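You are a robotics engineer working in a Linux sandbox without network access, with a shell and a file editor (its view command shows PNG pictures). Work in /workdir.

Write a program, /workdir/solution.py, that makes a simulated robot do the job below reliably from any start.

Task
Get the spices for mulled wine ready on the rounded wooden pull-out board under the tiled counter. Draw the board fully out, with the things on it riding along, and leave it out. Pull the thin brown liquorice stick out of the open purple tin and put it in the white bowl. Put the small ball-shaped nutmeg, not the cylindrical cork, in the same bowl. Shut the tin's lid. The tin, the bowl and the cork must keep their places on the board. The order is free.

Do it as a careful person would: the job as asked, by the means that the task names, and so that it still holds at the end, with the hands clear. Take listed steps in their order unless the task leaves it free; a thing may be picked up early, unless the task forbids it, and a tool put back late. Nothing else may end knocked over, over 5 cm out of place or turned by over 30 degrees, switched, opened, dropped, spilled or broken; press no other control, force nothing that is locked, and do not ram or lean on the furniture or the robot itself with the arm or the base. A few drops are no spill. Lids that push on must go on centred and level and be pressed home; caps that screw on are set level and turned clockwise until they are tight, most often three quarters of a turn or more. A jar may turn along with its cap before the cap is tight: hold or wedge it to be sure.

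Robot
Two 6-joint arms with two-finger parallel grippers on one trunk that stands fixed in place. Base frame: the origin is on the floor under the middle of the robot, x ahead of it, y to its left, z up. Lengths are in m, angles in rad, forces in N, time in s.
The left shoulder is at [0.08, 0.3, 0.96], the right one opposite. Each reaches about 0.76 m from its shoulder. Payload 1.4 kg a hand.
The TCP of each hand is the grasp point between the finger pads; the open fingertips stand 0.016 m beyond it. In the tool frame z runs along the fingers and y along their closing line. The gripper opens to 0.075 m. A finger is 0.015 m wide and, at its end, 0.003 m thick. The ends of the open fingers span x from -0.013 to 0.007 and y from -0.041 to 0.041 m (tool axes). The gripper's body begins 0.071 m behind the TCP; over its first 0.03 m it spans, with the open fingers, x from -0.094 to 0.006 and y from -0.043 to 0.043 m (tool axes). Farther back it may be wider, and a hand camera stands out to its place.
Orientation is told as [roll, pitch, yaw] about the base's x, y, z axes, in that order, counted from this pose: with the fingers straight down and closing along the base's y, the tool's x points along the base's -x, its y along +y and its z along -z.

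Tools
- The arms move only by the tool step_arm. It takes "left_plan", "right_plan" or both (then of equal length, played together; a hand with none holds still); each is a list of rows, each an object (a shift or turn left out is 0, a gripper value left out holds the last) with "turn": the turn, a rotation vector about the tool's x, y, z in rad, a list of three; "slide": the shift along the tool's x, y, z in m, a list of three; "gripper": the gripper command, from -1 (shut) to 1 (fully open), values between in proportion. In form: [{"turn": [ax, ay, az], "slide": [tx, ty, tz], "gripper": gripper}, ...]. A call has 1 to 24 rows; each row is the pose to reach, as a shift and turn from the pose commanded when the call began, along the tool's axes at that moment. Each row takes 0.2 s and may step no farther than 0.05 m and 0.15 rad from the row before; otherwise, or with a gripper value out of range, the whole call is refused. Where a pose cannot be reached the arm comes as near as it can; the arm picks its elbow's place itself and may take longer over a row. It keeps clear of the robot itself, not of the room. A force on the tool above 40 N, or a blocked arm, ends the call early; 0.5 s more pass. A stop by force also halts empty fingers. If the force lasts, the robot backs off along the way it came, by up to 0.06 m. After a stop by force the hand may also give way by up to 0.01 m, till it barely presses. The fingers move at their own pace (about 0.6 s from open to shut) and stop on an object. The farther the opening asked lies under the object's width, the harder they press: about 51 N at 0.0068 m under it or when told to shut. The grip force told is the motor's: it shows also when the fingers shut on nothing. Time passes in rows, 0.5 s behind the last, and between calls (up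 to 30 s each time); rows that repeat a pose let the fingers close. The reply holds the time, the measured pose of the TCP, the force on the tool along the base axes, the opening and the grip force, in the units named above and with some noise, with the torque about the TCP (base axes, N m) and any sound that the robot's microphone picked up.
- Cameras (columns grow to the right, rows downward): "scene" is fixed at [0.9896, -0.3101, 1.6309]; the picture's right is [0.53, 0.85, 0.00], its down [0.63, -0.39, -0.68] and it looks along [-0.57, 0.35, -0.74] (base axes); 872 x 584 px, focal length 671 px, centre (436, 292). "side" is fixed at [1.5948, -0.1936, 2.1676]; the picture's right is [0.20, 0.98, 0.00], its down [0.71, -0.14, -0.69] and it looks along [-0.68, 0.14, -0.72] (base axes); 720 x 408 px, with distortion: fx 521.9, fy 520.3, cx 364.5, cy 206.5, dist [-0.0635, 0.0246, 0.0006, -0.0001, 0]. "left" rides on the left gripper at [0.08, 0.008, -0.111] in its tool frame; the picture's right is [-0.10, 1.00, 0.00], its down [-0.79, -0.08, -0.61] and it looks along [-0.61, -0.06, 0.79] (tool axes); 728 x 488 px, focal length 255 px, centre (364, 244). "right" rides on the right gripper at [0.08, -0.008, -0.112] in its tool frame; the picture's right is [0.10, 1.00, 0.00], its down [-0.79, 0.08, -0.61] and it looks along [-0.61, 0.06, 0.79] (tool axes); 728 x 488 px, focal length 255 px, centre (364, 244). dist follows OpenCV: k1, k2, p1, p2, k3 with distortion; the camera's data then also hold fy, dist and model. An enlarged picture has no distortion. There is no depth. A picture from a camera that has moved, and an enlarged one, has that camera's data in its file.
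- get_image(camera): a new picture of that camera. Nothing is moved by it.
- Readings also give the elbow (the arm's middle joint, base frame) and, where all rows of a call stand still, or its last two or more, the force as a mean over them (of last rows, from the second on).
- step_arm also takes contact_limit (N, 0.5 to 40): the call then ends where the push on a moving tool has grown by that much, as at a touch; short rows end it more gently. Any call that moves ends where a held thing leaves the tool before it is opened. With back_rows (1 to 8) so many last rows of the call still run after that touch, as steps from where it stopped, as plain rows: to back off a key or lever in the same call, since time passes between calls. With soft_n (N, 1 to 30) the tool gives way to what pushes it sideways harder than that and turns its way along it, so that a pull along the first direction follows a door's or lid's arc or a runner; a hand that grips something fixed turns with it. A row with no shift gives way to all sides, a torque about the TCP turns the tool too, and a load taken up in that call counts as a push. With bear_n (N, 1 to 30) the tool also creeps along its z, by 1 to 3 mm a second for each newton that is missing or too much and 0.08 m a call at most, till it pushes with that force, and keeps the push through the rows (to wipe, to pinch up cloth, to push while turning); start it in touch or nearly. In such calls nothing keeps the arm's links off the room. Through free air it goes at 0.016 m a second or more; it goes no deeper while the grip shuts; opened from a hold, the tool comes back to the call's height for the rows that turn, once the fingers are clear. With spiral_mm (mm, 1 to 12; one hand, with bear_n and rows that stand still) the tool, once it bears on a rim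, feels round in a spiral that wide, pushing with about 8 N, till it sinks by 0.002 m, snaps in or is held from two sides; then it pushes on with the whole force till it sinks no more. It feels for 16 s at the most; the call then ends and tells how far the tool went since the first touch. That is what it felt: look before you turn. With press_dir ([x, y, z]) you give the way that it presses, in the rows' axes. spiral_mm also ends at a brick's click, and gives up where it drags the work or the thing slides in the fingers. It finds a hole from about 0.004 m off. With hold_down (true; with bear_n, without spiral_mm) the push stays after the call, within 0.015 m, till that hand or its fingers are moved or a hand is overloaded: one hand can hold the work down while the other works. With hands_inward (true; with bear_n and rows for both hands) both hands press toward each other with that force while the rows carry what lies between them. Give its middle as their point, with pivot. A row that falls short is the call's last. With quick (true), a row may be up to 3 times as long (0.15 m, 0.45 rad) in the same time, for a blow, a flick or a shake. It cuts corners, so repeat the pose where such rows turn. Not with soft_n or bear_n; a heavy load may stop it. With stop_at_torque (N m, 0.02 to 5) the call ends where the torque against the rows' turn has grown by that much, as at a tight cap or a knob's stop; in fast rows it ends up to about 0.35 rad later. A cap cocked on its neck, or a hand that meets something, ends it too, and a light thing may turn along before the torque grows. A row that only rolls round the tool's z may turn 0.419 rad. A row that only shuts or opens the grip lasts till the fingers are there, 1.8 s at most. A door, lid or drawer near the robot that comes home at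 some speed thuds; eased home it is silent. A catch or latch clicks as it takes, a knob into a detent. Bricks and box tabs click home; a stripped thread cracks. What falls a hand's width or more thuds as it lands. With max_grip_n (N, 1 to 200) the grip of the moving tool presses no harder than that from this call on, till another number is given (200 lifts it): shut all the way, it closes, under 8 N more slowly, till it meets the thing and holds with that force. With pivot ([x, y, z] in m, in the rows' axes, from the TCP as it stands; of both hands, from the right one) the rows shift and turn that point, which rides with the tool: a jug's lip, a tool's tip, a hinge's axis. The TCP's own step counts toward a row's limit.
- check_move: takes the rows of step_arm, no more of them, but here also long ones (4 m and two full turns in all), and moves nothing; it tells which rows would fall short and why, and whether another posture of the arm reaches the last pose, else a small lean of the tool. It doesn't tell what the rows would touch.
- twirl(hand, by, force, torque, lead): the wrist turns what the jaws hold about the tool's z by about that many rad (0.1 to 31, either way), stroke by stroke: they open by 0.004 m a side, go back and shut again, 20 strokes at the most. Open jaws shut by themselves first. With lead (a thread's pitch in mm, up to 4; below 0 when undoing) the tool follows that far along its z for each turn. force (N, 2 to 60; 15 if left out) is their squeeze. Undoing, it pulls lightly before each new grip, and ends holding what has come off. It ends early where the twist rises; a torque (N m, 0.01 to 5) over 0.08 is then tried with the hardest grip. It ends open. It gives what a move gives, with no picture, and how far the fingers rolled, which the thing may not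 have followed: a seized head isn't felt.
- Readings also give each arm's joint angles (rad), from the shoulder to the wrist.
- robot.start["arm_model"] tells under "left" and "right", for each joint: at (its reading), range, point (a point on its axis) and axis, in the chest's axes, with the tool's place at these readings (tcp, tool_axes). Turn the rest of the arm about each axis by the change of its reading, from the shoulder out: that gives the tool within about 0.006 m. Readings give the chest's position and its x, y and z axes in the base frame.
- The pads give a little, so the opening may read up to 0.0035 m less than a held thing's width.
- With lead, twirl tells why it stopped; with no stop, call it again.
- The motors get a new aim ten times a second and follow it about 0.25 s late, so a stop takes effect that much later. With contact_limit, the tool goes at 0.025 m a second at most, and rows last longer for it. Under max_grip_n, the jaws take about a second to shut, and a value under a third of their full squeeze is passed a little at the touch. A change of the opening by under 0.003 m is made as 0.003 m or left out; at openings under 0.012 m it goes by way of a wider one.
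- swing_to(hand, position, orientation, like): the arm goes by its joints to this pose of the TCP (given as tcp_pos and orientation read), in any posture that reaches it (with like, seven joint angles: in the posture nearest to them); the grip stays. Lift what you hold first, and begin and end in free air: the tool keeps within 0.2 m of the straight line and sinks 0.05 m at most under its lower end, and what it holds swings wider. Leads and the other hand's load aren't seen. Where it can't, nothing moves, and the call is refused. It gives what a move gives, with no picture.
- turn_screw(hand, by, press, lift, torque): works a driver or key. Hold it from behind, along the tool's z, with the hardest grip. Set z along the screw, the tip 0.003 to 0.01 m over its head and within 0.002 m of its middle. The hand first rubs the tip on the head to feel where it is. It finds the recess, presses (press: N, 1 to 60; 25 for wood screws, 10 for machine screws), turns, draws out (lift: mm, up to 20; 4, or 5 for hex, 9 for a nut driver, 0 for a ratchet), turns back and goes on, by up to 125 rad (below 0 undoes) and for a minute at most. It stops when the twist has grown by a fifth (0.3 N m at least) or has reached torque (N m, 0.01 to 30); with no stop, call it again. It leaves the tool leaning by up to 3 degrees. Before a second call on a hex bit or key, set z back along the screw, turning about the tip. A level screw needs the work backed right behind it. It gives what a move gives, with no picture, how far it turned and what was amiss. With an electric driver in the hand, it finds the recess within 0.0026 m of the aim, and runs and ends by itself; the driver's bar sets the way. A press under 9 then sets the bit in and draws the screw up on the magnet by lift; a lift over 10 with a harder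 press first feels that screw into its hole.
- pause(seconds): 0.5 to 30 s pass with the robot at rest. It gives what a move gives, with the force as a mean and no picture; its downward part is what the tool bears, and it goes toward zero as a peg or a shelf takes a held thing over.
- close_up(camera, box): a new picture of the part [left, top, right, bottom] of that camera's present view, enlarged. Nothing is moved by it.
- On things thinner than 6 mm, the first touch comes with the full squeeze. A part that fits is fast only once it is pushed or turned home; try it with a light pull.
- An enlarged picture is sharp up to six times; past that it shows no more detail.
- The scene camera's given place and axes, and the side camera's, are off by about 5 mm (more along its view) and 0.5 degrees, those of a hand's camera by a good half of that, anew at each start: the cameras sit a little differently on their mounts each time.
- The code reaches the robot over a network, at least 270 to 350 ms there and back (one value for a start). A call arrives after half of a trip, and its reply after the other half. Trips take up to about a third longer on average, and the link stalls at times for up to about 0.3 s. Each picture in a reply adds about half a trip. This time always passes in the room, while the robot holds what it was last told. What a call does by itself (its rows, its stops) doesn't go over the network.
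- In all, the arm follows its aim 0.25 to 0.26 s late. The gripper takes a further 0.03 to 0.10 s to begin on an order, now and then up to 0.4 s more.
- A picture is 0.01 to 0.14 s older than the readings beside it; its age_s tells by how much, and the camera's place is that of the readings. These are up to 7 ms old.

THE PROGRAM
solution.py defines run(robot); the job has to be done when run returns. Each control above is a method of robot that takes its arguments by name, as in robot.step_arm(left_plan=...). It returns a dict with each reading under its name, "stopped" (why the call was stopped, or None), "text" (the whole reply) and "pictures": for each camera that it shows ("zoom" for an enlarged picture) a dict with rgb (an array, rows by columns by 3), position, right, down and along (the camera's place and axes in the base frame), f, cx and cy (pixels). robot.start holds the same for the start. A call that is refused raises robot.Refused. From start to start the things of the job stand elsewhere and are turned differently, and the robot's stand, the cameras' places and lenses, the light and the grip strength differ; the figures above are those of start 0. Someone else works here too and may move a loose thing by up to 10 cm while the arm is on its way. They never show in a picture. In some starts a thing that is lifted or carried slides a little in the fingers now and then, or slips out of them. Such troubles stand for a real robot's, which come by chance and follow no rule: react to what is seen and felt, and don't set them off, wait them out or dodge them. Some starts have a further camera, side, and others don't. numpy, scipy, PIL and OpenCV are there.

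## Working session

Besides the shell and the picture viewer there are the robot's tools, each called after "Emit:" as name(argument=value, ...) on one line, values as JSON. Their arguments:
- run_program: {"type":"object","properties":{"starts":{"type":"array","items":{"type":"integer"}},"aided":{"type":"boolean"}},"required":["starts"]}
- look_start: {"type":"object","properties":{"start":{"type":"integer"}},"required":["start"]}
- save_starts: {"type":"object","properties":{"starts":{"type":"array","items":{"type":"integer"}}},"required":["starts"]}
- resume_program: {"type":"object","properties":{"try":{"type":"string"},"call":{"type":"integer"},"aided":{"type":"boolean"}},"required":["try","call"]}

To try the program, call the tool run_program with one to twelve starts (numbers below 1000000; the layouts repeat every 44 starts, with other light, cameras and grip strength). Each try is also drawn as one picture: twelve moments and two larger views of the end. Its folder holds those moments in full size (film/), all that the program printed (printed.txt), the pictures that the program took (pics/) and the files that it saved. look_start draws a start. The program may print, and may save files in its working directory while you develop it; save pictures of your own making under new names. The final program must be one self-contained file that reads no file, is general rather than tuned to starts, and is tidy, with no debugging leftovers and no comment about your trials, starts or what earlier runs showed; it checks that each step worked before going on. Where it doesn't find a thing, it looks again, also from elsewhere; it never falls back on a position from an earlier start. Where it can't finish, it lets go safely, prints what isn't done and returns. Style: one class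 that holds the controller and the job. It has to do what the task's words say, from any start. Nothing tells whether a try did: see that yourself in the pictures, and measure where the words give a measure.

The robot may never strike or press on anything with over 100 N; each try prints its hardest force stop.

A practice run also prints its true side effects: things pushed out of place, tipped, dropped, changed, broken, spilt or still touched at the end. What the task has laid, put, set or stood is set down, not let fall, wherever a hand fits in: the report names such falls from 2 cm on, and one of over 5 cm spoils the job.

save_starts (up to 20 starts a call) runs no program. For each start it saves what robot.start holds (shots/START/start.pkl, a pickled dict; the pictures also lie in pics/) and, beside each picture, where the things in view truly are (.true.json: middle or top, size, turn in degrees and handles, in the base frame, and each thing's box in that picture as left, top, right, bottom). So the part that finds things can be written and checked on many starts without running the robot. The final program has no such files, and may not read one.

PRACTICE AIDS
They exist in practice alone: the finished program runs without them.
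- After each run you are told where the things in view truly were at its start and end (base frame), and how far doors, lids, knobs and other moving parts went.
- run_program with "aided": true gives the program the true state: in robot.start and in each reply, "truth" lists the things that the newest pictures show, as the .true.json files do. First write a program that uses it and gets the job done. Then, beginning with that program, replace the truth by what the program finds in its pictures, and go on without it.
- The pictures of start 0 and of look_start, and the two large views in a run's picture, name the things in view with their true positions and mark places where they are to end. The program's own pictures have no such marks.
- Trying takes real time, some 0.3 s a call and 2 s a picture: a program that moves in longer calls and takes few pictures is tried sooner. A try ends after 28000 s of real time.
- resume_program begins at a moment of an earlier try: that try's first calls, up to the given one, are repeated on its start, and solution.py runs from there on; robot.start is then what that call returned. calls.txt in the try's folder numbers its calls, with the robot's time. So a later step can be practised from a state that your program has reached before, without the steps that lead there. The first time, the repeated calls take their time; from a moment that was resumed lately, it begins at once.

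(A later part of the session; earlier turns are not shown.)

Emit:
run_program(starts=[308,309,310,311,312,313,314,315,316,317,318,319])

```text
start 308: the program ran to its end; ended at 381 s after 210 calls; force stops 0; side effects: none; picture: runs/064_start308/film.png
truly, at the start (base frame, m): pull-out board middle [0.799, 0.215, 0.786], slid to 0.05 (shut 0.0, open 0.2); liquorice root middle [0.552, 0.176, 0.809], turned -45.0 degrees; soup bowl middle [0.656, -0.044, 0.83], turned -140.0 degrees; nutmeg middle [0.492, 0.091, 0.809], turned -161.0 degrees; sweet tin lid middle [0.501, 0.125, 0.918], turned to 110.0 degrees (shut 0.0, open 110.0); sweet tin middle [0.556, 0.18, 0.832], turned 135.0 degrees
truly, at the end (base frame, m): pull-out board middle [0.693, 0.109, 0.786], slid to 0.1999 (shut 0.0, open 0.2); liquorice root middle [0.537, -0.143, 0.822], turned -142.0 degrees; soup bowl middle [0.55, -0.15, 0.83], turned -140.0 degrees; nutmeg middle [0.551, -0.151, 0.813], turned -173.0 degrees; sweet tin lid middle [0.452, 0.075, 0.868], turned to -0.0 degrees (shut 0.0, open 110.0); sweet tin middle [0.452, 0.075, 0.832], turned 135.0 degrees; spark button middle [0.191, 0.877, 0.916], slid to -0.0 (shut 0.0, open 0.004)
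truly, parts that move: pull-out board slides from 0 (shut) to 200 (open) mm: 50 at the start, 50 to 200 on the way, 199.9 at the end; sweet tin lid turns from 0 (shut) to 110 (open) degrees: 110 at the start, -0 to 110 on the way, -0 at the end; spark button slides from 0 (shut) to 4 (open) mm: -0 at the start, -0 to -0 on the way, -0 at the end
Done.

start 309: the program ran to its end; ended at 310 s after 181 calls; force stops 0; side effects: none; picture: runs/064_start309/film.png
truly, at the start (base frame, m): pull-out board middle [0.869, 0.215, 0.786], slid to 0.05 (shut 0.0, open 0.2); liquorice root middle [0.677, 0.122, 0.809], turned -45.0 degrees; soup bowl middle [0.716, -0.037, 0.83], turned -45.0 degrees; nutmeg middle [0.61, 0.026, 0.809], turned -13.0 degrees; sweet tin lid middle [0.626, 0.07, 0.918], turned to 110.0 degrees (shut 0.0, open 110.0); sweet tin middle [0.681, 0.125, 0.832], turned 135.0 degrees
truly, at the end (base frame, m): pull-out board middle [0.763, 0.109, 0.786], slid to 0.1999 (shut 0.0, open 0.2); liquorice root middle [0.609, -0.136, 0.816], turned -135.0 degrees; soup bowl middle [0.61, -0.144, 0.83], turned -45.0 degrees; nutmeg middle [0.629, -0.145, 0.813], turned -15.0 degrees; sweet tin lid middle [0.577, 0.02, 0.868], turned to -0.0 degrees (shut 0.0, open 110.0); spark button middle [0.262, 0.877, 0.916], slid to -0.0 (shut 0.0, open 0.004)
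truly, parts that move: pull-out board slides from 0 (shut) to 200 (open) mm: 50 at the start, 50 to 200 on the way, 199.9 at the end; sweet tin lid turns from 0 (shut) to 110 (open) degrees: 110 at the start, -0 to 110 on the way, -0 at the end; spark button slides from 0 (shut) to 4 (open) mm: -0 at the start, -0 to -0 on the way, -0 at the end
Done.

start 310: the program ran to its end; ended at 258 s after 146 calls; force stops 0; side effects: none; picture: runs/064_start310/film.png
truly, at the start (base frame, m): pull-out board middle [0.799, 0.215, 0.786], slid to 0.05 (shut 0.0, open 0.2); liquorice root middle [0.537, 0.191, 0.809], turned -45.0 degrees; soup bowl middle [0.6, -0.006, 0.83], turned -34.0 degrees; nutmeg middle [0.463, 0.105, 0.809], turned 59.0 degrees; sweet tin lid middle [0.486, 0.14, 0.918], turned to 110.0 degrees (shut 0.0, open 110.0); sweet tin middle [0.541, 0.194, 0.832], turned 135.0 degrees; cork middle [0.732, 0.032, 0.821], turned -45.0 degrees
truly, at the end (base frame, m): pull-out board middle [0.693, 0.109, 0.786], slid to 0.2 (shut 0.0, open 0.2); liquorice root middle [0.489, -0.11, 0.816], turned -32.0 degrees; soup bowl middle [0.494, -0.112, 0.83], turned -34.0 degrees; nutmeg middle [0.481, -0.129, 0.813], turned 92.0 degrees; sweet tin lid middle [0.436, 0.089, 0.868], turned to -0.0 degrees (shut 0.0, open 110.0); sweet tin middle [0.436, 0.089, 0.832], turned 135.0 degrees; spark button middle [0.191, 0.877, 0.916], slid to -0.0 (shut 0.0, open 0.004)
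truly, parts that move: pull-out board slides from 0 (shut) to 200 (open) mm: 50 at the start, 50 to 200 on the way, 200 at the end; sweet tin lid turns from 0 (shut) to 110 (open) degrees: 110 at the start, -0 to 110 on the way, -0 at the end; spark button slides from 0 (shut) to 4 (open) mm: -0 at the start, -0 to -0 on the way, -0 at the end
Done.

start 311: the program ran to its end; ended at 316 s after 181 calls; force stops 0; side effects: none; picture: runs/064_start311/film.png
truly, at the start (base frame, m): pull-out board middle [0.905, 0.179, 0.786], slid to 0.05 (shut 0.0, open 0.2); liquorice root middle [0.704, 0.138, 0.809], turned -45.0 degrees; soup bowl middle [0.77, -0.084, 0.83], turned 51.0 degrees; nutmeg middle [0.646, 0.064, 0.809], turned -57.0 degrees; sweet tin lid middle [0.652, 0.087, 0.918], turned to 110.0 degrees (shut 0.0, open 110.0); sweet tin middle [0.707, 0.141, 0.832], turned 135.0 degrees
truly, at the end (base frame, m): pull-out board middle [0.799, 0.073, 0.786], slid to 0.1999 (shut 0.0, open 0.2); liquorice root middle [0.664, -0.183, 0.819], turned 22.0 degrees; soup bowl middle [0.664, -0.19, 0.83], turned 51.0 degrees; nutmeg middle [0.671, -0.2, 0.813], turned -105.0 degrees; sweet tin lid middle [0.602, 0.036, 0.868], turned to -0.0 degrees (shut 0.0, open 110.0); spark button middle [0.297, 0.841, 0.916], slid to -0.0 (shut 0.0, open 0.004)
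truly, parts that move: pull-out board slides from 0 (shut) to 200 (open) mm: 50 at the start, 50 to 200 on the way, 199.9 at the end; sweet tin lid turns from 0 (shut) to 110 (open) degrees: 110 at the start, -0 to 110 on the way, -0 at the end; spark button slides from 0 (shut) to 4 (open) mm: -0 at the start, -0 to -0 on the way, -0 at the end
Done.

start 312: the program ran to its end; ended at 314 s after 175 calls; force stops 0; side effects: none; picture: runs/064_start312/film.png
truly, at the start (base frame, m): pull-out board middle [0.834, 0.179, 0.786], slid to 0.05 (shut 0.0, open 0.2); liquorice root middle [0.658, 0.071, 0.809], turned -45.0 degrees; soup bowl middle [0.697, -0.088, 0.83], turned -45.0 degrees; nutmeg middle [0.525, 0.083, 0.809], turned 130.0 degrees; sweet tin lid middle [0.606, 0.019, 0.918], turned to 110.0 degrees (shut 0.0, open 110.0); sweet tin middle [0.661, 0.074, 0.832], turned 135.0 degrees
truly, at the end (base frame, m): pull-out board middle [0.728, 0.073, 0.786], slid to 0.1999 (shut 0.0, open 0.2); liquorice root middle [0.582, -0.182, 0.819], turned -176.0 degrees; soup bowl middle [0.59, -0.194, 0.83], turned -45.0 degrees; nutmeg middle [0.587, -0.197, 0.813], turned 140.0 degrees; sweet tin lid middle [0.558, -0.031, 0.868], turned to -0.0 degrees (shut 0.0, open 110.0)
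truly, parts that move: pull-out board slides from 0 (shut) to 200 (open) mm: 50 at the start, 50 to 200 on the way, 199.9 at the end; sweet tin lid turns from 0 (shut) to 110 (open) degrees: 110 at the start, -0 to 110 on the way, -0 at the end
Done.

start 313: the program ran to its end; ended at 254 s after 147 calls; force stops 0; side effects: none; picture: runs/064_start313/film.png
truly, at the start (base frame, m): pull-out board middle [0.799, 0.144, 0.786], slid to 0.05 (shut 0.0, open 0.2); liquorice root middle [0.543, 0.115, 0.809], turned -45.0 degrees; soup bowl middle [0.617, -0.08, 0.83], turned -37.0 degrees; nutmeg middle [0.461, 0.036, 0.809], turned 19.0 degrees; sweet tin lid middle [0.492, 0.063, 0.918], turned to 110.0 degrees (shut 0.0, open 110.0); sweet tin middle [0.547, 0.118, 0.832], turned 135.0 degrees; cork middle [0.738, -0.045, 0.821], turned -45.0 degrees
truly, at the end (base frame, m): pull-out board middle [0.693, 0.038, 0.786], slid to 0.1999 (shut 0.0, open 0.2); liquorice root middle [0.511, -0.173, 0.818], turned -24.0 degrees; soup bowl middle [0.511, -0.186, 0.83], turned -37.0 degrees; nutmeg middle [0.512, -0.202, 0.813], turned 20.0 degrees; sweet tin lid middle [0.441, 0.013, 0.868], turned to -0.0 degrees (shut 0.0, open 110.0); spark button middle [0.191, 0.806, 0.916], slid to -0.0 (shut 0.0, open 0.004); small burner knob middle [0.259, 0.874, 0.917], turned to 0.0 degrees (shut 0.0, open 160.0)
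truly, parts that move: pull-out board slides from 0 (shut) to 200 (open) mm: 50 at the start, 50 to 200 on the way, 199.9 at the end; sweet tin lid turns from 0 (shut) to 110 (open) degrees: 110 at the start, -0 to 110 on the way, -0 at the end; spark button slides from 0 (shut) to 4 (open) mm: -0 at the start, -0 to -0 on the way, -0 at the end; small burner knob turns from 0 (shut) to 160 (open) degrees: 0 at the start, 0 to 0 on the way, 0 at the end
Done.

start 314: the program ran to its end; ended at 316 s after 180 calls; force stops 0; side effects: none; picture: runs/064_start314/film.png
truly, at the start (base frame, m): pull-out board middle [0.834, 0.179, 0.786], slid to 0.05 (shut 0.0, open 0.2); liquorice root middle [0.663, 0.065, 0.809], turned -45.0 degrees; soup bowl middle [0.702, -0.094, 0.83], turned -45.0 degrees; nutmeg middle [0.613, -0.006, 0.809], turned -123.0 degrees; sweet tin lid middle [0.612, 0.014, 0.918], turned to 110.0 degrees (shut 0.0, open 110.0); sweet tin middle [0.667, 0.069, 0.832], turned 135.0 degrees
truly, at the end (base frame, m): pull-out board middle [0.728, 0.073, 0.786], slid to 0.2 (shut 0.0, open 0.2); liquorice root middle [0.603, -0.21, 0.82], turned -132.0 degrees; soup bowl middle [0.596, -0.2, 0.83], turned -45.0 degrees; nutmeg middle [0.596, -0.198, 0.813], turned -154.0 degrees; sweet tin lid middle [0.564, -0.039, 0.868], turned to -0.0 degrees (shut 0.0, open 110.0); spark button middle [0.226, 0.841, 0.916], slid to -0.0 (shut 0.0, open 0.004)
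truly, parts that move: pull-out board slides from 0 (shut) to 200 (open) mm: 50 at the start, 50 to 200 on the way, 200 at the end; sweet tin lid turns from 0 (shut) to 110 (open) degrees: 110 at the start, -0 to 110 on the way, -0 at the end; spark button slides from 0 (shut) to 4 (open) mm: -0 at the start, -0 to -0 on the way, -0 at the end
Done.

start 315: the program ran to its end; ended at 387 s after 218 calls; force stops 0; side effects: none; picture: runs/064_start315/film.png
truly, at the start (base frame, m): pull-out board middle [0.905, 0.179, 0.786], slid to 0.05 (shut 0.0, open 0.2); liquorice root middle [0.625, 0.174, 0.809], turned -45.0 degrees; soup bowl middle [0.732, -0.069, 0.83], turned 46.0 degrees; nutmeg middle [0.556, 0.094, 0.809], turned 109.0 degrees; sweet tin lid middle [0.574, 0.123, 0.918], turned to 110.0 degrees (shut 0.0, open 110.0); sweet tin middle [0.629, 0.177, 0.832], turned 135.0 degrees
truly, at the end (base frame, m): pull-out board middle [0.799, 0.073, 0.786], slid to 0.1999 (shut 0.0, open 0.2); liquorice root middle [0.619, -0.169, 0.818], turned 27.0 degrees; soup bowl middle [0.626, -0.175, 0.83], turned 46.0 degrees; nutmeg middle [0.634, -0.182, 0.813], turned 139.0 degrees; sweet tin lid middle [0.526, 0.073, 0.868], turned to -0.0 degrees (shut 0.0, open 110.0); spark button middle [0.297, 0.841, 0.916], slid to -0.0 (shut 0.0, open 0.004)
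truly, parts that move: pull-out board slides from 0 (shut) to 200 (open) mm: 50 at the start, 50 to 200 on the way, 199.9 at the end; sweet tin lid turns from 0 (shut) to 110 (open) degrees: 110 at the start, -0 to 110 on the way, -0 at the end; spark button slides from 0 (shut) to 4 (open) mm: -0 at the start, -0 to -0 on the way, -0 at the end
Done.

start 316: the program ran to its end; ended at 307 s after 175 calls; force stops 0; side effects: none; picture: runs/064_start316/film.png
truly, at the start (base frame, m): pull-out board middle [0.799, 0.215, 0.786], slid to 0.05 (shut 0.0, open 0.2); liquorice root middle [0.635, 0.093, 0.809], turned -45.0 degrees; soup bowl middle [0.674, -0.066, 0.83], turned -45.0 degrees; nutmeg middle [0.498, 0.1, 0.809], turned -132.0 degrees; sweet tin lid middle [0.584, 0.042, 0.918], turned to 110.0 degrees (shut 0.0, open 110.0); sweet tin middle [0.639, 0.097, 0.832], turned 135.0 degrees
truly, at the end (base frame, m): pull-out board middle [0.693, 0.109, 0.786], slid to 0.1999 (shut 0.0, open 0.2); liquorice root middle [0.567, -0.186, 0.819], turned -168.0 degrees; soup bowl middle [0.568, -0.172, 0.83], turned -45.0 degrees; nutmeg middle [0.565, -0.172, 0.813], turned -133.0 degrees; sweet tin lid middle [0.533, -0.009, 0.868], turned to -0.0 degrees (shut 0.0, open 110.0)
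truly, parts that move: pull-out board slides from 0 (shut) to 200 (open) mm: 50 at the start, 50 to 200 on the way, 199.9 at the end; sweet tin lid turns from 0 (shut) to 110 (open) degrees: 110 at the start, -0 to 110 on the way, -0 at the end
Done.

start 317: the program ran to its end; ended at 321 s after 184 calls; force stops 0; side effects: none; picture: runs/064_start317/film.png
truly, at the start (base frame, m): pull-out board middle [0.834, 0.179, 0.786], slid to 0.05 (shut 0.0, open 0.2); liquorice root middle [0.569, 0.159, 0.809], turned -45.0 degrees; soup bowl middle [0.641, -0.048, 0.83], turned 41.0 degrees; nutmeg middle [0.535, 0.078, 0.809], turned -46.0 degrees; sweet tin lid middle [0.518, 0.108, 0.918], turned to 110.0 degrees (shut 0.0, open 110.0); sweet tin middle [0.573, 0.163, 0.832], turned 135.0 degrees
truly, at the end (base frame, m): pull-out board middle [0.728, 0.073, 0.786], slid to 0.1999 (shut 0.0, open 0.2); liquorice root middle [0.539, -0.145, 0.821], turned -38.0 degrees; soup bowl middle [0.535, -0.154, 0.83], turned 41.0 degrees; nutmeg middle [0.535, -0.159, 0.813], turned -45.0 degrees; sweet tin lid middle [0.468, 0.057, 0.868], turned to -0.0 degrees (shut 0.0, open 110.0); spark button middle [0.226, 0.841, 0.916], slid to -0.0 (shut 0.0, open 0.004)
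truly, parts that move: pull-out board slides from 0 (shut) to 200 (open) mm: 50 at the start, 50 to 200 on the way, 199.9 at the end; sweet tin lid turns from 0 (shut) to 110 (open) degrees: 110 at the start, -0 to 110 on the way, -0 at the end; spark button slides from 0 (shut) to 4 (open) mm: -0 at the start, -0 to -0 on the way, -0 at the end
Done.

start 318: the program ran to its end; ended at 239 s after 137 calls; force stops 0; side effects: none; picture: runs/064_start318/film.png
truly, at the start (base frame, m): pull-out board middle [0.834, 0.109, 0.786], slid to 0.05 (shut 0.0, open 0.2); liquorice root middle [0.593, 0.065, 0.809], turned -45.0 degrees; soup bowl middle [0.657, -0.131, 0.83], turned 122.0 degrees; nutmeg middle [0.491, 0.026, 0.809], turned 95.0 degrees; sweet tin lid middle [0.541, 0.014, 0.918], turned to 110.0 degrees (shut 0.0, open 110.0); sweet tin middle [0.596, 0.069, 0.832], turned 135.0 degrees; cork middle [0.787, -0.094, 0.821], turned -45.0 degrees
truly, at the end (base frame, m): pull-out board middle [0.728, 0.003, 0.786], slid to 0.1999 (shut 0.0, open 0.2); liquorice root middle [0.544, -0.238, 0.816], turned -22.0 degrees; soup bowl middle [0.551, -0.237, 0.83], turned 122.0 degrees; nutmeg middle [0.565, -0.224, 0.813], turned 94.0 degrees; sweet tin lid middle [0.491, -0.036, 0.868], turned to -0.0 degrees (shut 0.0, open 110.0); spark button middle [0.226, 0.771, 0.916], slid to -0.0 (shut 0.0, open 0.004); small burner knob middle [0.294, 0.839, 0.917], turned to 0.0 degrees (shut 0.0, open 160.0)
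truly, parts that move: pull-out board slides from 0 (shut) to 200 (open) mm: 50 at the start, 50 to 200 on the way, 199.9 at the end; sweet tin lid turns from 0 (shut) to 110 (open) degrees: 110 at the start, -0 to 110 on the way, -0 at the end; spark button slides from 0 (shut) to 4 (open) mm: -0 at the start, -0 to -0 on the way, -0 at the end; small burner knob turns from 0 (shut) to 160 (open) degrees: 0 at the start, 0 to 0 on the way, 0 at the end
Done.

start 319: the program ran to its end; ended at 251 s after 151 calls; force stops 0; side effects: none; picture: runs/064_start319/film.png
truly, at the start (base frame, m): pull-out board middle [0.763, 0.179, 0.786], slid to 0.05 (shut 0.0, open 0.2); liquorice root middle [0.566, 0.091, 0.809], turned -45.0 degrees; soup bowl middle [0.605, -0.068, 0.83], turned -45.0 degrees; nutmeg middle [0.476, 0.043, 0.809], turned 128.0 degrees; sweet tin lid middle [0.515, 0.04, 0.918], turned to 110.0 degrees (shut 0.0, open 110.0); sweet tin middle [0.57, 0.095, 0.832], turned 135.0 degrees; cork middle [0.761, -0.068, 0.821], turned -45.0 degrees
truly, at the end (base frame, m): pull-out board middle [0.657, 0.073, 0.786], slid to 0.1999 (shut 0.0, open 0.2); liquorice root middle [0.496, -0.176, 0.817], turned 27.0 degrees; soup bowl middle [0.499, -0.174, 0.83], turned -45.0 degrees; nutmeg middle [0.481, -0.154, 0.813], turned 26.0 degrees; sweet tin lid middle [0.466, -0.009, 0.868], turned to -0.0 degrees (shut 0.0, open 110.0); spark button middle [0.156, 0.841, 0.916], slid to -0.0 (shut 0.0, open 0.004)
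truly, parts that move: pull-out board slides from 0 (shut) to 200 (open) mm: 50 at the start, 50 to 200 on the way, 199.9 at the end; sweet tin lid turns from 0 (shut) to 110 (open) degrees: 110 at the start, -0 to 110 on the way, -0 at the end; spark button slides from 0 (shut) to 4 (open) mm: -0 at the start, -0 to -0 on the way, -0 at the end
Done.
```

View /workdir/runs/064_start315/film.png

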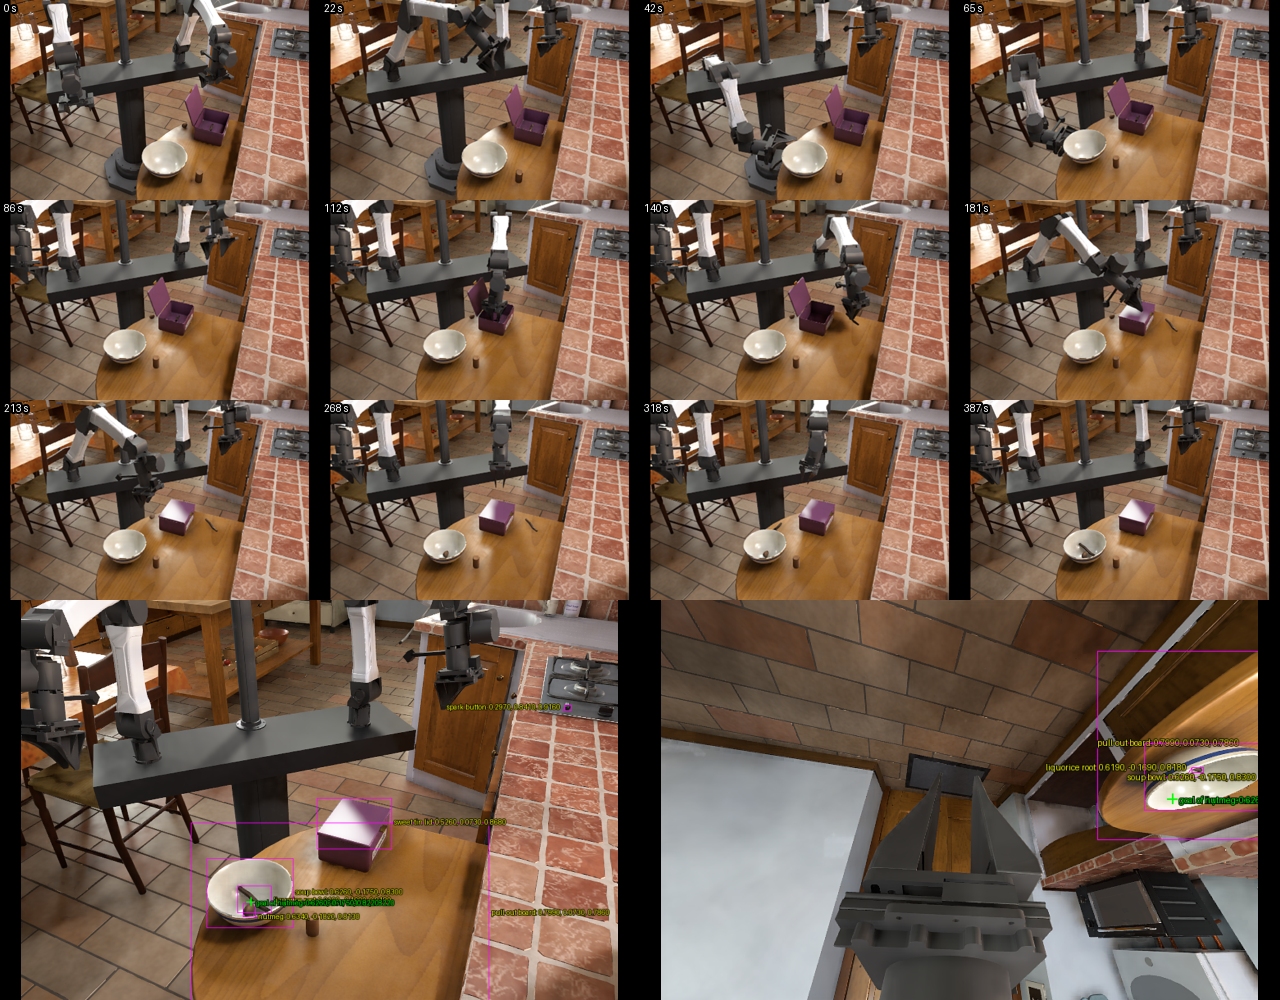

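Emit:
run_program(starts=[320,321,322,323,324,325,326,327,328,329,330,331])

```text
start 320: the program ran to its end; ended at 304 s after 174 calls; force stops 0; side effects: none; picture: runs/065_start320/film.png
truly, at the start (base frame, m): pull-out board middle [0.834, 0.179, 0.786], slid to 0.05 (shut 0.0, open 0.2); liquorice root middle [0.556, 0.173, 0.809], turned -45.0 degrees; soup bowl middle [0.626, -0.039, 0.83], turned 73.0 degrees; nutmeg middle [0.498, 0.079, 0.809], turned 158.0 degrees; sweet tin lid middle [0.504, 0.121, 0.918], turned to 110.0 degrees (shut 0.0, open 110.0); sweet tin middle [0.559, 0.176, 0.832], turned 135.0 degrees
truly, at the end (base frame, m): pull-out board middle [0.728, 0.073, 0.786], slid to 0.1999 (shut 0.0, open 0.2); liquorice root middle [0.533, -0.142, 0.819], turned -50.0 degrees; soup bowl middle [0.52, -0.145, 0.83], turned 73.0 degrees; nutmeg middle [0.52, -0.148, 0.813], turned 155.0 degrees; sweet tin lid middle [0.457, 0.071, 0.868], turned to -0.0 degrees (shut 0.0, open 110.0); spark button middle [0.226, 0.841, 0.916], slid to -0.0 (shut 0.0, open 0.004); sweet tin middle [0.457, 0.071, 0.832], turned 135.0 degrees
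truly, parts that move: pull-out board slides from 0 (shut) to 200 (open) mm: 50 at the start, 50 to 200 on the way, 199.9 at the end; sweet tin lid turns from 0 (shut) to 110 (open) degrees: 110 at the start, -0 to 110 on the way, -0 at the end; spark button slides from 0 (shut) to 4 (open) mm: -0 at the start, -0 to -0 on the way, -0 at the end
Done.

start 321: the program ran to its end; ended at 310 s after 177 calls; force stops 0; side effects: none; picture: runs/065_start321/film.png
truly, at the start (base frame, m): pull-out board middle [0.834, 0.179, 0.786], slid to 0.05 (shut 0.0, open 0.2); liquorice root middle [0.648, 0.08, 0.809], turned -45.0 degrees; soup bowl middle [0.708, -0.094, 0.83], turned 141.0 degrees; nutmeg middle [0.584, 0.026, 0.809], turned -57.0 degrees; sweet tin lid middle [0.597, 0.029, 0.918], turned to 110.0 degrees (shut 0.0, open 110.0); sweet tin middle [0.652, 0.083, 0.832], turned 135.0 degrees
truly, at the end (base frame, m): pull-out board middle [0.728, 0.073, 0.786], slid to 0.1999 (shut 0.0, open 0.2); liquorice root middle [0.604, -0.189, 0.818], turned -161.0 degrees; soup bowl middle [0.602, -0.2, 0.83], turned 141.0 degrees; nutmeg middle [0.603, -0.207, 0.813], turned -102.0 degrees; sweet tin lid middle [0.548, -0.021, 0.868], turned to -0.0 degrees (shut 0.0, open 110.0)
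truly, parts that move: pull-out board slides from 0 (shut) to 200 (open) mm: 50 at the start, 50 to 200 on the way, 199.9 at the end; sweet tin lid turns from 0 (shut) to 110 (open) degrees: 110 at the start, -0 to 110 on the way, -0 at the end; spark button slides from 0 (shut) to 4 (open) mm: -0 at the start, -0 to -0 on the way, -0 at the end
Done.

start 322: the program ran to its end; ended at 312 s after 179 calls; force stops 0; side effects: none; picture: runs/065_start322/film.png
truly, at the start (base frame, m): pull-out board middle [0.834, 0.179, 0.786], slid to 0.05 (shut 0.0, open 0.2); liquorice root middle [0.634, 0.095, 0.809], turned -45.0 degrees; soup bowl middle [0.672, -0.064, 0.83], turned -45.0 degrees; nutmeg middle [0.527, 0.044, 0.809], turned -103.0 degrees; sweet tin lid middle [0.582, 0.043, 0.918], turned to 110.0 degrees (shut 0.0, open 110.0); sweet tin middle [0.637, 0.098, 0.832], turned 135.0 degrees
truly, at the end (base frame, m): pull-out board middle [0.728, 0.073, 0.786], slid to 0.1999 (shut 0.0, open 0.2); liquorice root middle [0.568, -0.157, 0.819], turned -165.0 degrees; soup bowl middle [0.566, -0.17, 0.83], turned -45.0 degrees; nutmeg middle [0.568, -0.177, 0.813], turned -100.0 degrees; sweet tin lid middle [0.532, -0.007, 0.868], turned to -0.0 degrees (shut 0.0, open 110.0); spark button middle [0.226, 0.841, 0.916], slid to -0.0 (shut 0.0, open 0.004)
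truly, parts that move: pull-out board slides from 0 (shut) to 200 (open) mm: 50 at the start, 50 to 200 on the way, 199.9 at the end; sweet tin lid turns from 0 (shut) to 110 (open) degrees: 110 at the start, -0 to 110 on the way, -0 at the end; spark button slides from 0 (shut) to 4 (open) mm: -0 at the start, -0 to -0 on the way, -0 at the end
Done.

start 323: the program ran to its end; ended at 333 s after 177 calls; force stops 0; side effects: nutmeg was dropped, not set down; nutmeg was let fall 10 cm into its place; picture: runs/065_start323/film.png
truly, at the start (base frame, m): pull-out board middle [0.799, 0.215, 0.786], slid to 0.05 (shut 0.0, open 0.2); liquorice root middle [0.553, 0.129, 0.809], turned -45.0 degrees; soup bowl middle [0.592, -0.03, 0.83], turned -45.0 degrees; nutmeg middle [0.448, 0.123, 0.809], turned 109.0 degrees; sweet tin lid middle [0.502, 0.077, 0.918], turned to 110.0 degrees (shut 0.0, open 110.0); sweet tin middle [0.556, 0.132, 0.832], turned 135.0 degrees; cork middle [0.747, -0.03, 0.821], turned -45.0 degrees
truly, at the end (base frame, m): pull-out board middle [0.693, 0.109, 0.786], slid to 0.2 (shut 0.0, open 0.2); liquorice root middle [0.483, -0.141, 0.818], turned -34.0 degrees; soup bowl middle [0.486, -0.137, 0.83], turned -45.0 degrees; nutmeg middle [0.459, -0.146, 0.811], turned 92.0 degrees; sweet tin lid middle [0.452, 0.027, 0.868], turned to -0.0 degrees (shut 0.0, open 110.0)
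truly, parts that move: pull-out board slides from 0 (shut) to 200 (open) mm: 50 at the start, 50 to 200 on the way, 200 at the end; sweet tin lid turns from 0 (shut) to 110 (open) degrees: 110 at the start, -0 to 110 on the way, -0 at the end
the left arm was stopped: stopped in row 4 (left hand): the held thing left the tool; the commanded pose is now the measured one
Not done: nutmeg set down there, not let fall

start 324: the program ran to its end; ended at 252 s after 145 calls; force stops 0; side effects: none; picture: runs/065_start324/film.png
truly, at the start (base frame, m): pull-out board middle [0.799, 0.215, 0.786], slid to 0.05 (shut 0.0, open 0.2); liquorice root middle [0.515, 0.214, 0.809], turned -45.0 degrees; soup bowl middle [0.554, 0.013, 0.83], turned -55.0 degrees; nutmeg middle [0.454, 0.162, 0.809], turned -168.0 degrees; sweet tin lid middle [0.463, 0.162, 0.918], turned to 110.0 degrees (shut 0.0, open 110.0); sweet tin middle [0.518, 0.217, 0.832], turned 135.0 degrees; cork middle [0.709, 0.054, 0.821], turned -45.0 degrees
truly, at the end (base frame, m): pull-out board middle [0.693, 0.109, 0.786], slid to 0.2 (shut 0.0, open 0.2); liquorice root middle [0.446, -0.09, 0.817], turned -17.0 degrees; soup bowl middle [0.448, -0.093, 0.83], turned -55.0 degrees; nutmeg middle [0.434, -0.121, 0.815], turned -138.0 degrees; sweet tin lid middle [0.418, 0.115, 0.868], turned to -0.0 degrees (shut 0.0, open 110.0); sweet tin middle [0.418, 0.115, 0.832], turned 134.0 degrees
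truly, parts that move: pull-out board slides from 0 (shut) to 200 (open) mm: 50 at the start, 50 to 200 on the way, 200 at the end; sweet tin lid turns from 0 (shut) to 110 (open) degrees: 110 at the start, -0 to 110 on the way, -0 at the end; spark button slides from 0 (shut) to 4 (open) mm: -0 at the start, -0 to -0 on the way, -0 at the end
Done.

start 325: the program ran to its end; ended at 373 s after 214 calls; force stops 0; side effects: none; picture: runs/065_start325/film.png
truly, at the start (base frame, m): pull-out board middle [0.869, 0.215, 0.786], slid to 0.05 (shut 0.0, open 0.2); liquorice root middle [0.621, 0.126, 0.809], turned -45.0 degrees; soup bowl middle [0.66, -0.033, 0.83], turned -45.0 degrees; nutmeg middle [0.545, 0.065, 0.809], turned -45.0 degrees; sweet tin lid middle [0.569, 0.074, 0.918], turned to 110.0 degrees (shut 0.0, open 110.0); sweet tin middle [0.624, 0.129, 0.832], turned 135.0 degrees
truly, at the end (base frame, m): pull-out board middle [0.763, 0.109, 0.786], slid to 0.1999 (shut 0.0, open 0.2); liquorice root middle [0.553, -0.128, 0.819], turned -169.0 degrees; soup bowl middle [0.554, -0.139, 0.83], turned -45.0 degrees; nutmeg middle [0.557, -0.143, 0.813], turned -44.0 degrees; sweet tin lid middle [0.521, 0.025, 0.868], turned to -0.0 degrees (shut 0.0, open 110.0)
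truly, parts that move: pull-out board slides from 0 (shut) to 200 (open) mm: 50 at the start, 50 to 200 on the way, 199.9 at the end; sweet tin lid turns from 0 (shut) to 110 (open) degrees: 110 at the start, -0 to 110 on the way, -0 at the end
Done.

start 326: the program ran to its end; ended at 337 s after 196 calls; force stops 0; side effects: none; picture: runs/065_start326/film.png
truly, at the start (base frame, m): pull-out board middle [0.905, 0.038, 0.786], slid to 0.05 (shut 0.0, open 0.2); liquorice root middle [0.712, 0.005, 0.809], turned -45.0 degrees; soup bowl middle [0.771, -0.221, 0.83], turned 158.0 degrees; nutmeg middle [0.642, -0.038, 0.809], turned -29.0 degrees; sweet tin lid middle [0.661, -0.046, 0.918], turned to 110.0 degrees (shut 0.0, open 110.0); sweet tin middle [0.716, 0.008, 0.832], turned 135.0 degrees; fridge door middle [0.339, 0.474, 0.481], turned to 0.0 degrees (shut 0.0, open 100.0)
truly, at the end (base frame, m): pull-out board middle [0.799, -0.068, 0.786], slid to 0.1999 (shut 0.0, open 0.2); liquorice root middle [0.677, -0.318, 0.821], turned -58.0 degrees; soup bowl middle [0.665, -0.327, 0.83], turned 158.0 degrees; nutmeg middle [0.665, -0.325, 0.813], turned -98.0 degrees; sweet tin lid middle [0.61, -0.095, 0.868], turned to -0.0 degrees (shut 0.0, open 110.0); small burner knob middle [0.365, 0.768, 0.917], turned to 0.0 degrees (shut 0.0, open 160.0); big burner knob middle [0.414, 0.817, 0.917], turned to 0.0 degrees (shut 0.0, open 160.0)
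truly, parts that move: pull-out board slides from 0 (shut) to 200 (open) mm: 50 at the start, 50 to 200 on the way, 199.9 at the end; sweet tin lid turns from 0 (shut) to 110 (open) degrees: 110 at the start, -0 to 110 on the way, -0 at the end; fridge door turns from 0 (shut) to 100 (open) degrees: 0 at the start, 0 to 0 on the way, 0 at the end; small burner knob turns from 0 (shut) to 160 (open) degrees: 0 at the start, 0 to 0 on the way, 0 at the end; big burner knob turns from 0 (shut) to 160 (open) degrees: 0 at the start, 0 to 0 on the way, 0 at the end; spark button slides from 0 (shut) to 4 (open) mm: -0 at the start, -0 to -0 on the way, -0 at the end
Done.

start 327: the program ran to its end; ended at 315 s after 182 calls; force stops 0; side effects: none; picture: runs/065_start327/film.png
truly, at the start (base frame, m): pull-out board middle [0.834, 0.179, 0.786], slid to 0.05 (shut 0.0, open 0.2); liquorice root middle [0.642, 0.086, 0.809], turned -45.0 degrees; soup bowl middle [0.681, -0.073, 0.83], turned -45.0 degrees; nutmeg middle [0.522, 0.126, 0.809], turned -26.0 degrees; sweet tin lid middle [0.591, 0.035, 0.918], turned to 110.0 degrees (shut 0.0, open 110.0); sweet tin middle [0.646, 0.09, 0.832], turned 135.0 degrees
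truly, at the end (base frame, m): pull-out board middle [0.728, 0.073, 0.786], slid to 0.1999 (shut 0.0, open 0.2); liquorice root middle [0.576, -0.166, 0.818], turned -34.0 degrees; soup bowl middle [0.575, -0.179, 0.83], turned -45.0 degrees; nutmeg middle [0.571, -0.179, 0.813], turned -17.0 degrees; sweet tin lid middle [0.546, -0.016, 0.868], turned to -0.0 degrees (shut 0.0, open 110.0); spark button middle [0.226, 0.841, 0.916], slid to -0.0 (shut 0.0, open 0.004)
truly, parts that move: pull-out board slides from 0 (shut) to 200 (open) mm: 50 at the start, 50 to 200 on the way, 199.9 at the end; sweet tin lid turns from 0 (shut) to 110 (open) degrees: 110 at the start, -0 to 110 on the way, -0 at the end; spark button slides from 0 (shut) to 4 (open) mm: -0 at the start, -0 to -0 on the way, -0 at the end
Done.

start 328: the program ran to its end; ended at 327 s after 185 calls; force stops 0; side effects: none; picture: runs/065_start328/film.png
truly, at the start (base frame, m): pull-out board middle [0.799, 0.215, 0.786], slid to 0.05 (shut 0.0, open 0.2); liquorice root middle [0.601, 0.177, 0.809], turned -45.0 degrees; soup bowl middle [0.699, -0.058, 0.83], turned 131.0 degrees; nutmeg middle [0.512, 0.099, 0.809], turned 54.0 degrees; sweet tin lid middle [0.55, 0.125, 0.918], turned to 110.0 degrees (shut 0.0, open 110.0); sweet tin middle [0.605, 0.18, 0.832], turned 135.0 degrees
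truly, at the end (base frame, m): pull-out board middle [0.693, 0.109, 0.786], slid to 0.1999 (shut 0.0, open 0.2); liquorice root middle [0.596, -0.153, 0.818], turned -170.0 degrees; soup bowl middle [0.593, -0.164, 0.83], turned 131.0 degrees; nutmeg middle [0.596, -0.169, 0.813], turned 43.0 degrees; sweet tin lid middle [0.502, 0.077, 0.868], turned to -0.0 degrees (shut 0.0, open 110.0); sweet tin middle [0.502, 0.076, 0.832], turned 135.0 degrees
truly, parts that move: pull-out board slides from 0 (shut) to 200 (open) mm: 50 at the start, 50 to 200 on the way, 199.9 at the end; sweet tin lid turns from 0 (shut) to 110 (open) degrees: 110 at the start, -0 to 110 on the way, -0 at the end
Done.

start 329: the program ran to its end; ended at 302 s after 179 calls; force stops 0; side effects: none; picture: runs/065_start329/film.png
truly, at the start (base frame, m): pull-out board middle [0.869, 0.215, 0.786], slid to 0.05 (shut 0.0, open 0.2); liquorice root middle [0.702, 0.097, 0.809], turned -45.0 degrees; soup bowl middle [0.741, -0.062, 0.83], turned -45.0 degrees; nutmeg middle [0.514, 0.123, 0.809], turned -117.0 degrees; sweet tin lid middle [0.651, 0.046, 0.918], turned to 110.0 degrees (shut 0.0, open 110.0); sweet tin middle [0.706, 0.1, 0.832], turned 135.0 degrees
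truly, at the end (base frame, m): pull-out board middle [0.763, 0.109, 0.786], slid to 0.1999 (shut 0.0, open 0.2); liquorice root middle [0.64, -0.179, 0.82], turned -172.0 degrees; soup bowl middle [0.635, -0.168, 0.83], turned -44.0 degrees; nutmeg middle [0.635, -0.164, 0.813], turned -107.0 degrees; sweet tin lid middle [0.603, -0.006, 0.868], turned to -0.0 degrees (shut 0.0, open 110.0); spark button middle [0.262, 0.877, 0.916], slid to -0.0 (shut 0.0, open 0.004)
truly, parts that move: pull-out board slides from 0 (shut) to 200 (open) mm: 50 at the start, 50 to 200 on the way, 199.9 at the end; sweet tin lid turns from 0 (shut) to 110 (open) degrees: 110 at the start, -0 to 110 on the way, -0 at the end; spark button slides from 0 (shut) to 4 (open) mm: -0 at the start, -0 to -0 on the way, -0 at the end
Done.

start 330: the program ran to its end; ended at 256 s after 147 calls; force stops 0; side effects: none; picture: runs/065_start330/film.png
truly, at the start (base frame, m): pull-out board middle [0.834, 0.109, 0.786], slid to 0.05 (shut 0.0, open 0.2); liquorice root middle [0.636, 0.021, 0.809], turned -45.0 degrees; soup bowl middle [0.675, -0.138, 0.83], turned -45.0 degrees; nutmeg middle [0.501, -0.005, 0.809], turned -136.0 degrees; sweet tin lid middle [0.585, -0.03, 0.918], turned to 110.0 degrees (shut 0.0, open 110.0); sweet tin middle [0.64, 0.025, 0.832], turned 135.0 degrees
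truly, at the end (base frame, m): pull-out board middle [0.728, 0.003, 0.786], slid to 0.1999 (shut 0.0, open 0.2); liquorice root middle [0.574, -0.246, 0.817], turned 25.0 degrees; soup bowl middle [0.57, -0.245, 0.83], turned -45.0 degrees; nutmeg middle [0.559, -0.223, 0.813], turned 116.0 degrees; sweet tin lid middle [0.539, -0.078, 0.868], turned to -0.0 degrees (shut 0.0, open 110.0)
truly, parts that move: pull-out board slides from 0 (shut) to 200 (open) mm: 50 at the start, 50 to 200 on the way, 199.9 at the end; sweet tin lid turns from 0 (shut) to 110 (open) degrees: 110 at the start, -0 to 110 on the way, -0 at the end; spark button slides from 0 (shut) to 4 (open) mm: -0 at the start, -0 to -0 on the way, -0 at the end; small burner knob turns from 0 (shut) to 160 (open) degrees: 0 at the start, 0 to 0 on the way, 0 at the end
Done.

start 331: the program ran to its end; ended at 307 s after 183 calls; force stops 0; side effects: none; picture: runs/065_start331/film.png
truly, at the start (base frame, m): pull-out board middle [0.905, 0.179, 0.786], slid to 0.05 (shut 0.0, open 0.2); liquorice root middle [0.728, 0.071, 0.809], turned -45.0 degrees; soup bowl middle [0.767, -0.088, 0.83], turned -45.0 degrees; nutmeg middle [0.641, 0.001, 0.809], turned 83.0 degrees; sweet tin lid middle [0.676, 0.02, 0.918], turned to 110.0 degrees (shut 0.0, open 110.0); sweet tin middle [0.731, 0.075, 0.832], turned 135.0 degrees
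truly, at the end (base frame, m): pull-out board middle [0.799, 0.073, 0.786], slid to 0.2 (shut 0.0, open 0.2); liquorice root middle [0.668, -0.179, 0.821], turned -22.0 degrees; soup bowl middle [0.66, -0.194, 0.83], turned -45.0 degrees; nutmeg middle [0.668, -0.193, 0.813], turned 7.0 degrees; sweet tin lid middle [0.624, -0.03, 0.868], turned to -0.0 degrees (shut 0.0, open 110.0); spark button middle [0.297, 0.841, 0.916], slid to -0.0 (shut 0.0, open 0.004)
truly, parts that move: pull-out board slides from 0 (shut) to 200 (open) mm: 50 at the start, 50 to 200 on the way, 200 at the end; sweet tin lid turns from 0 (shut) to 110 (open) degrees: 110 at the start, -0 to 110 on the way, -0 at the end; spark button slides from 0 (shut) to 4 (open) mm: -0 at the start, -0 to -0 on the way, -0 at the end
Done.
```

```bash
cd /workdir/runs/065_start323; ls . pics | head -60; sed -n 110,150p calls.txt | tr '\n' ';'; cat ../../dev/n/stub.py
```

```text
.:
calls.txt
film
film.png
pics
printed.txt
solution.py

pics:
000_left.json
000_left.png
000_right.json
000_right.png
000_scene.json
000_scene.png
000_side.json
000_side.png
003_zoom.json
003_zoom.png
005_zoom.json
005_zoom.png
006_zoom.json
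006_zoom.png
007_zoom.json
007_zoom.png
008_zoom.json
008_zoom.png
010_zoom.json
010_zoom.png
011_zoom.json
011_zoom.png
012_zoom.json
012_zoom.png
013_zoom.json
013_zoom.png
018_right.json
018_right.png
021_right.json
021_right.png
022_right.json
022_right.png
065_zoom.json
065_zoom.png
070_zoom.json
070_zoom.png
072_zoom.json
072_zoom.png
076_left.json
076_left.png
080_left.json
080_left.png
085_left.json
085_left.png
102_zoom.json
102_zoom.png
104_left.json
104_left.png
112_left.json
112_left.png
117_zoom.json
110 199.6 s close_up;111 200.8 s close_up;112 204.8 s step_arm;113 207.3 s step_arm;114 207.7 s get_image;115 209.2 s step_arm;116 214.2 s step_arm;117 216.7 s step_arm;118 217.9 s step_arm;119 218.2 s get_image;120 222.5 s step_arm;121 222.8 s get_image;122 224.4 s step_arm;123 226.1 s step_arm;124 227.2 s step_arm;125 228.7 s step_arm;126 231.7 s step_arm;127 234.0 s step_arm;128 236.1 s step_arm;129 237.4 s step_arm;130 242.3 s step_arm;131 244.7 s step_arm;132 247.2 s step_arm;133 249.8 s step_arm;134 251.1 s step_arm;135 253.0 s step_arm;136 255.5 s step_arm;137 258.3 s step_arm;138 260.5 s step_arm;139 260.9 s close_up;140 261.8 s close_up;141 266.3 s step_arm;142 268.8 s step_arm;143 269.2 s get_image;144 271.1 s step_arm;145 275.9 s step_arm;146 278.4 s step_arm;147 278.8 s get_image;148 281.2 s step_arm;149 282.3 s step_arm;150 283.8 s step_arm;import sys; sys.path.insert(0, '/workdir/dev/n')
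from wrap import run_assisted as run
```

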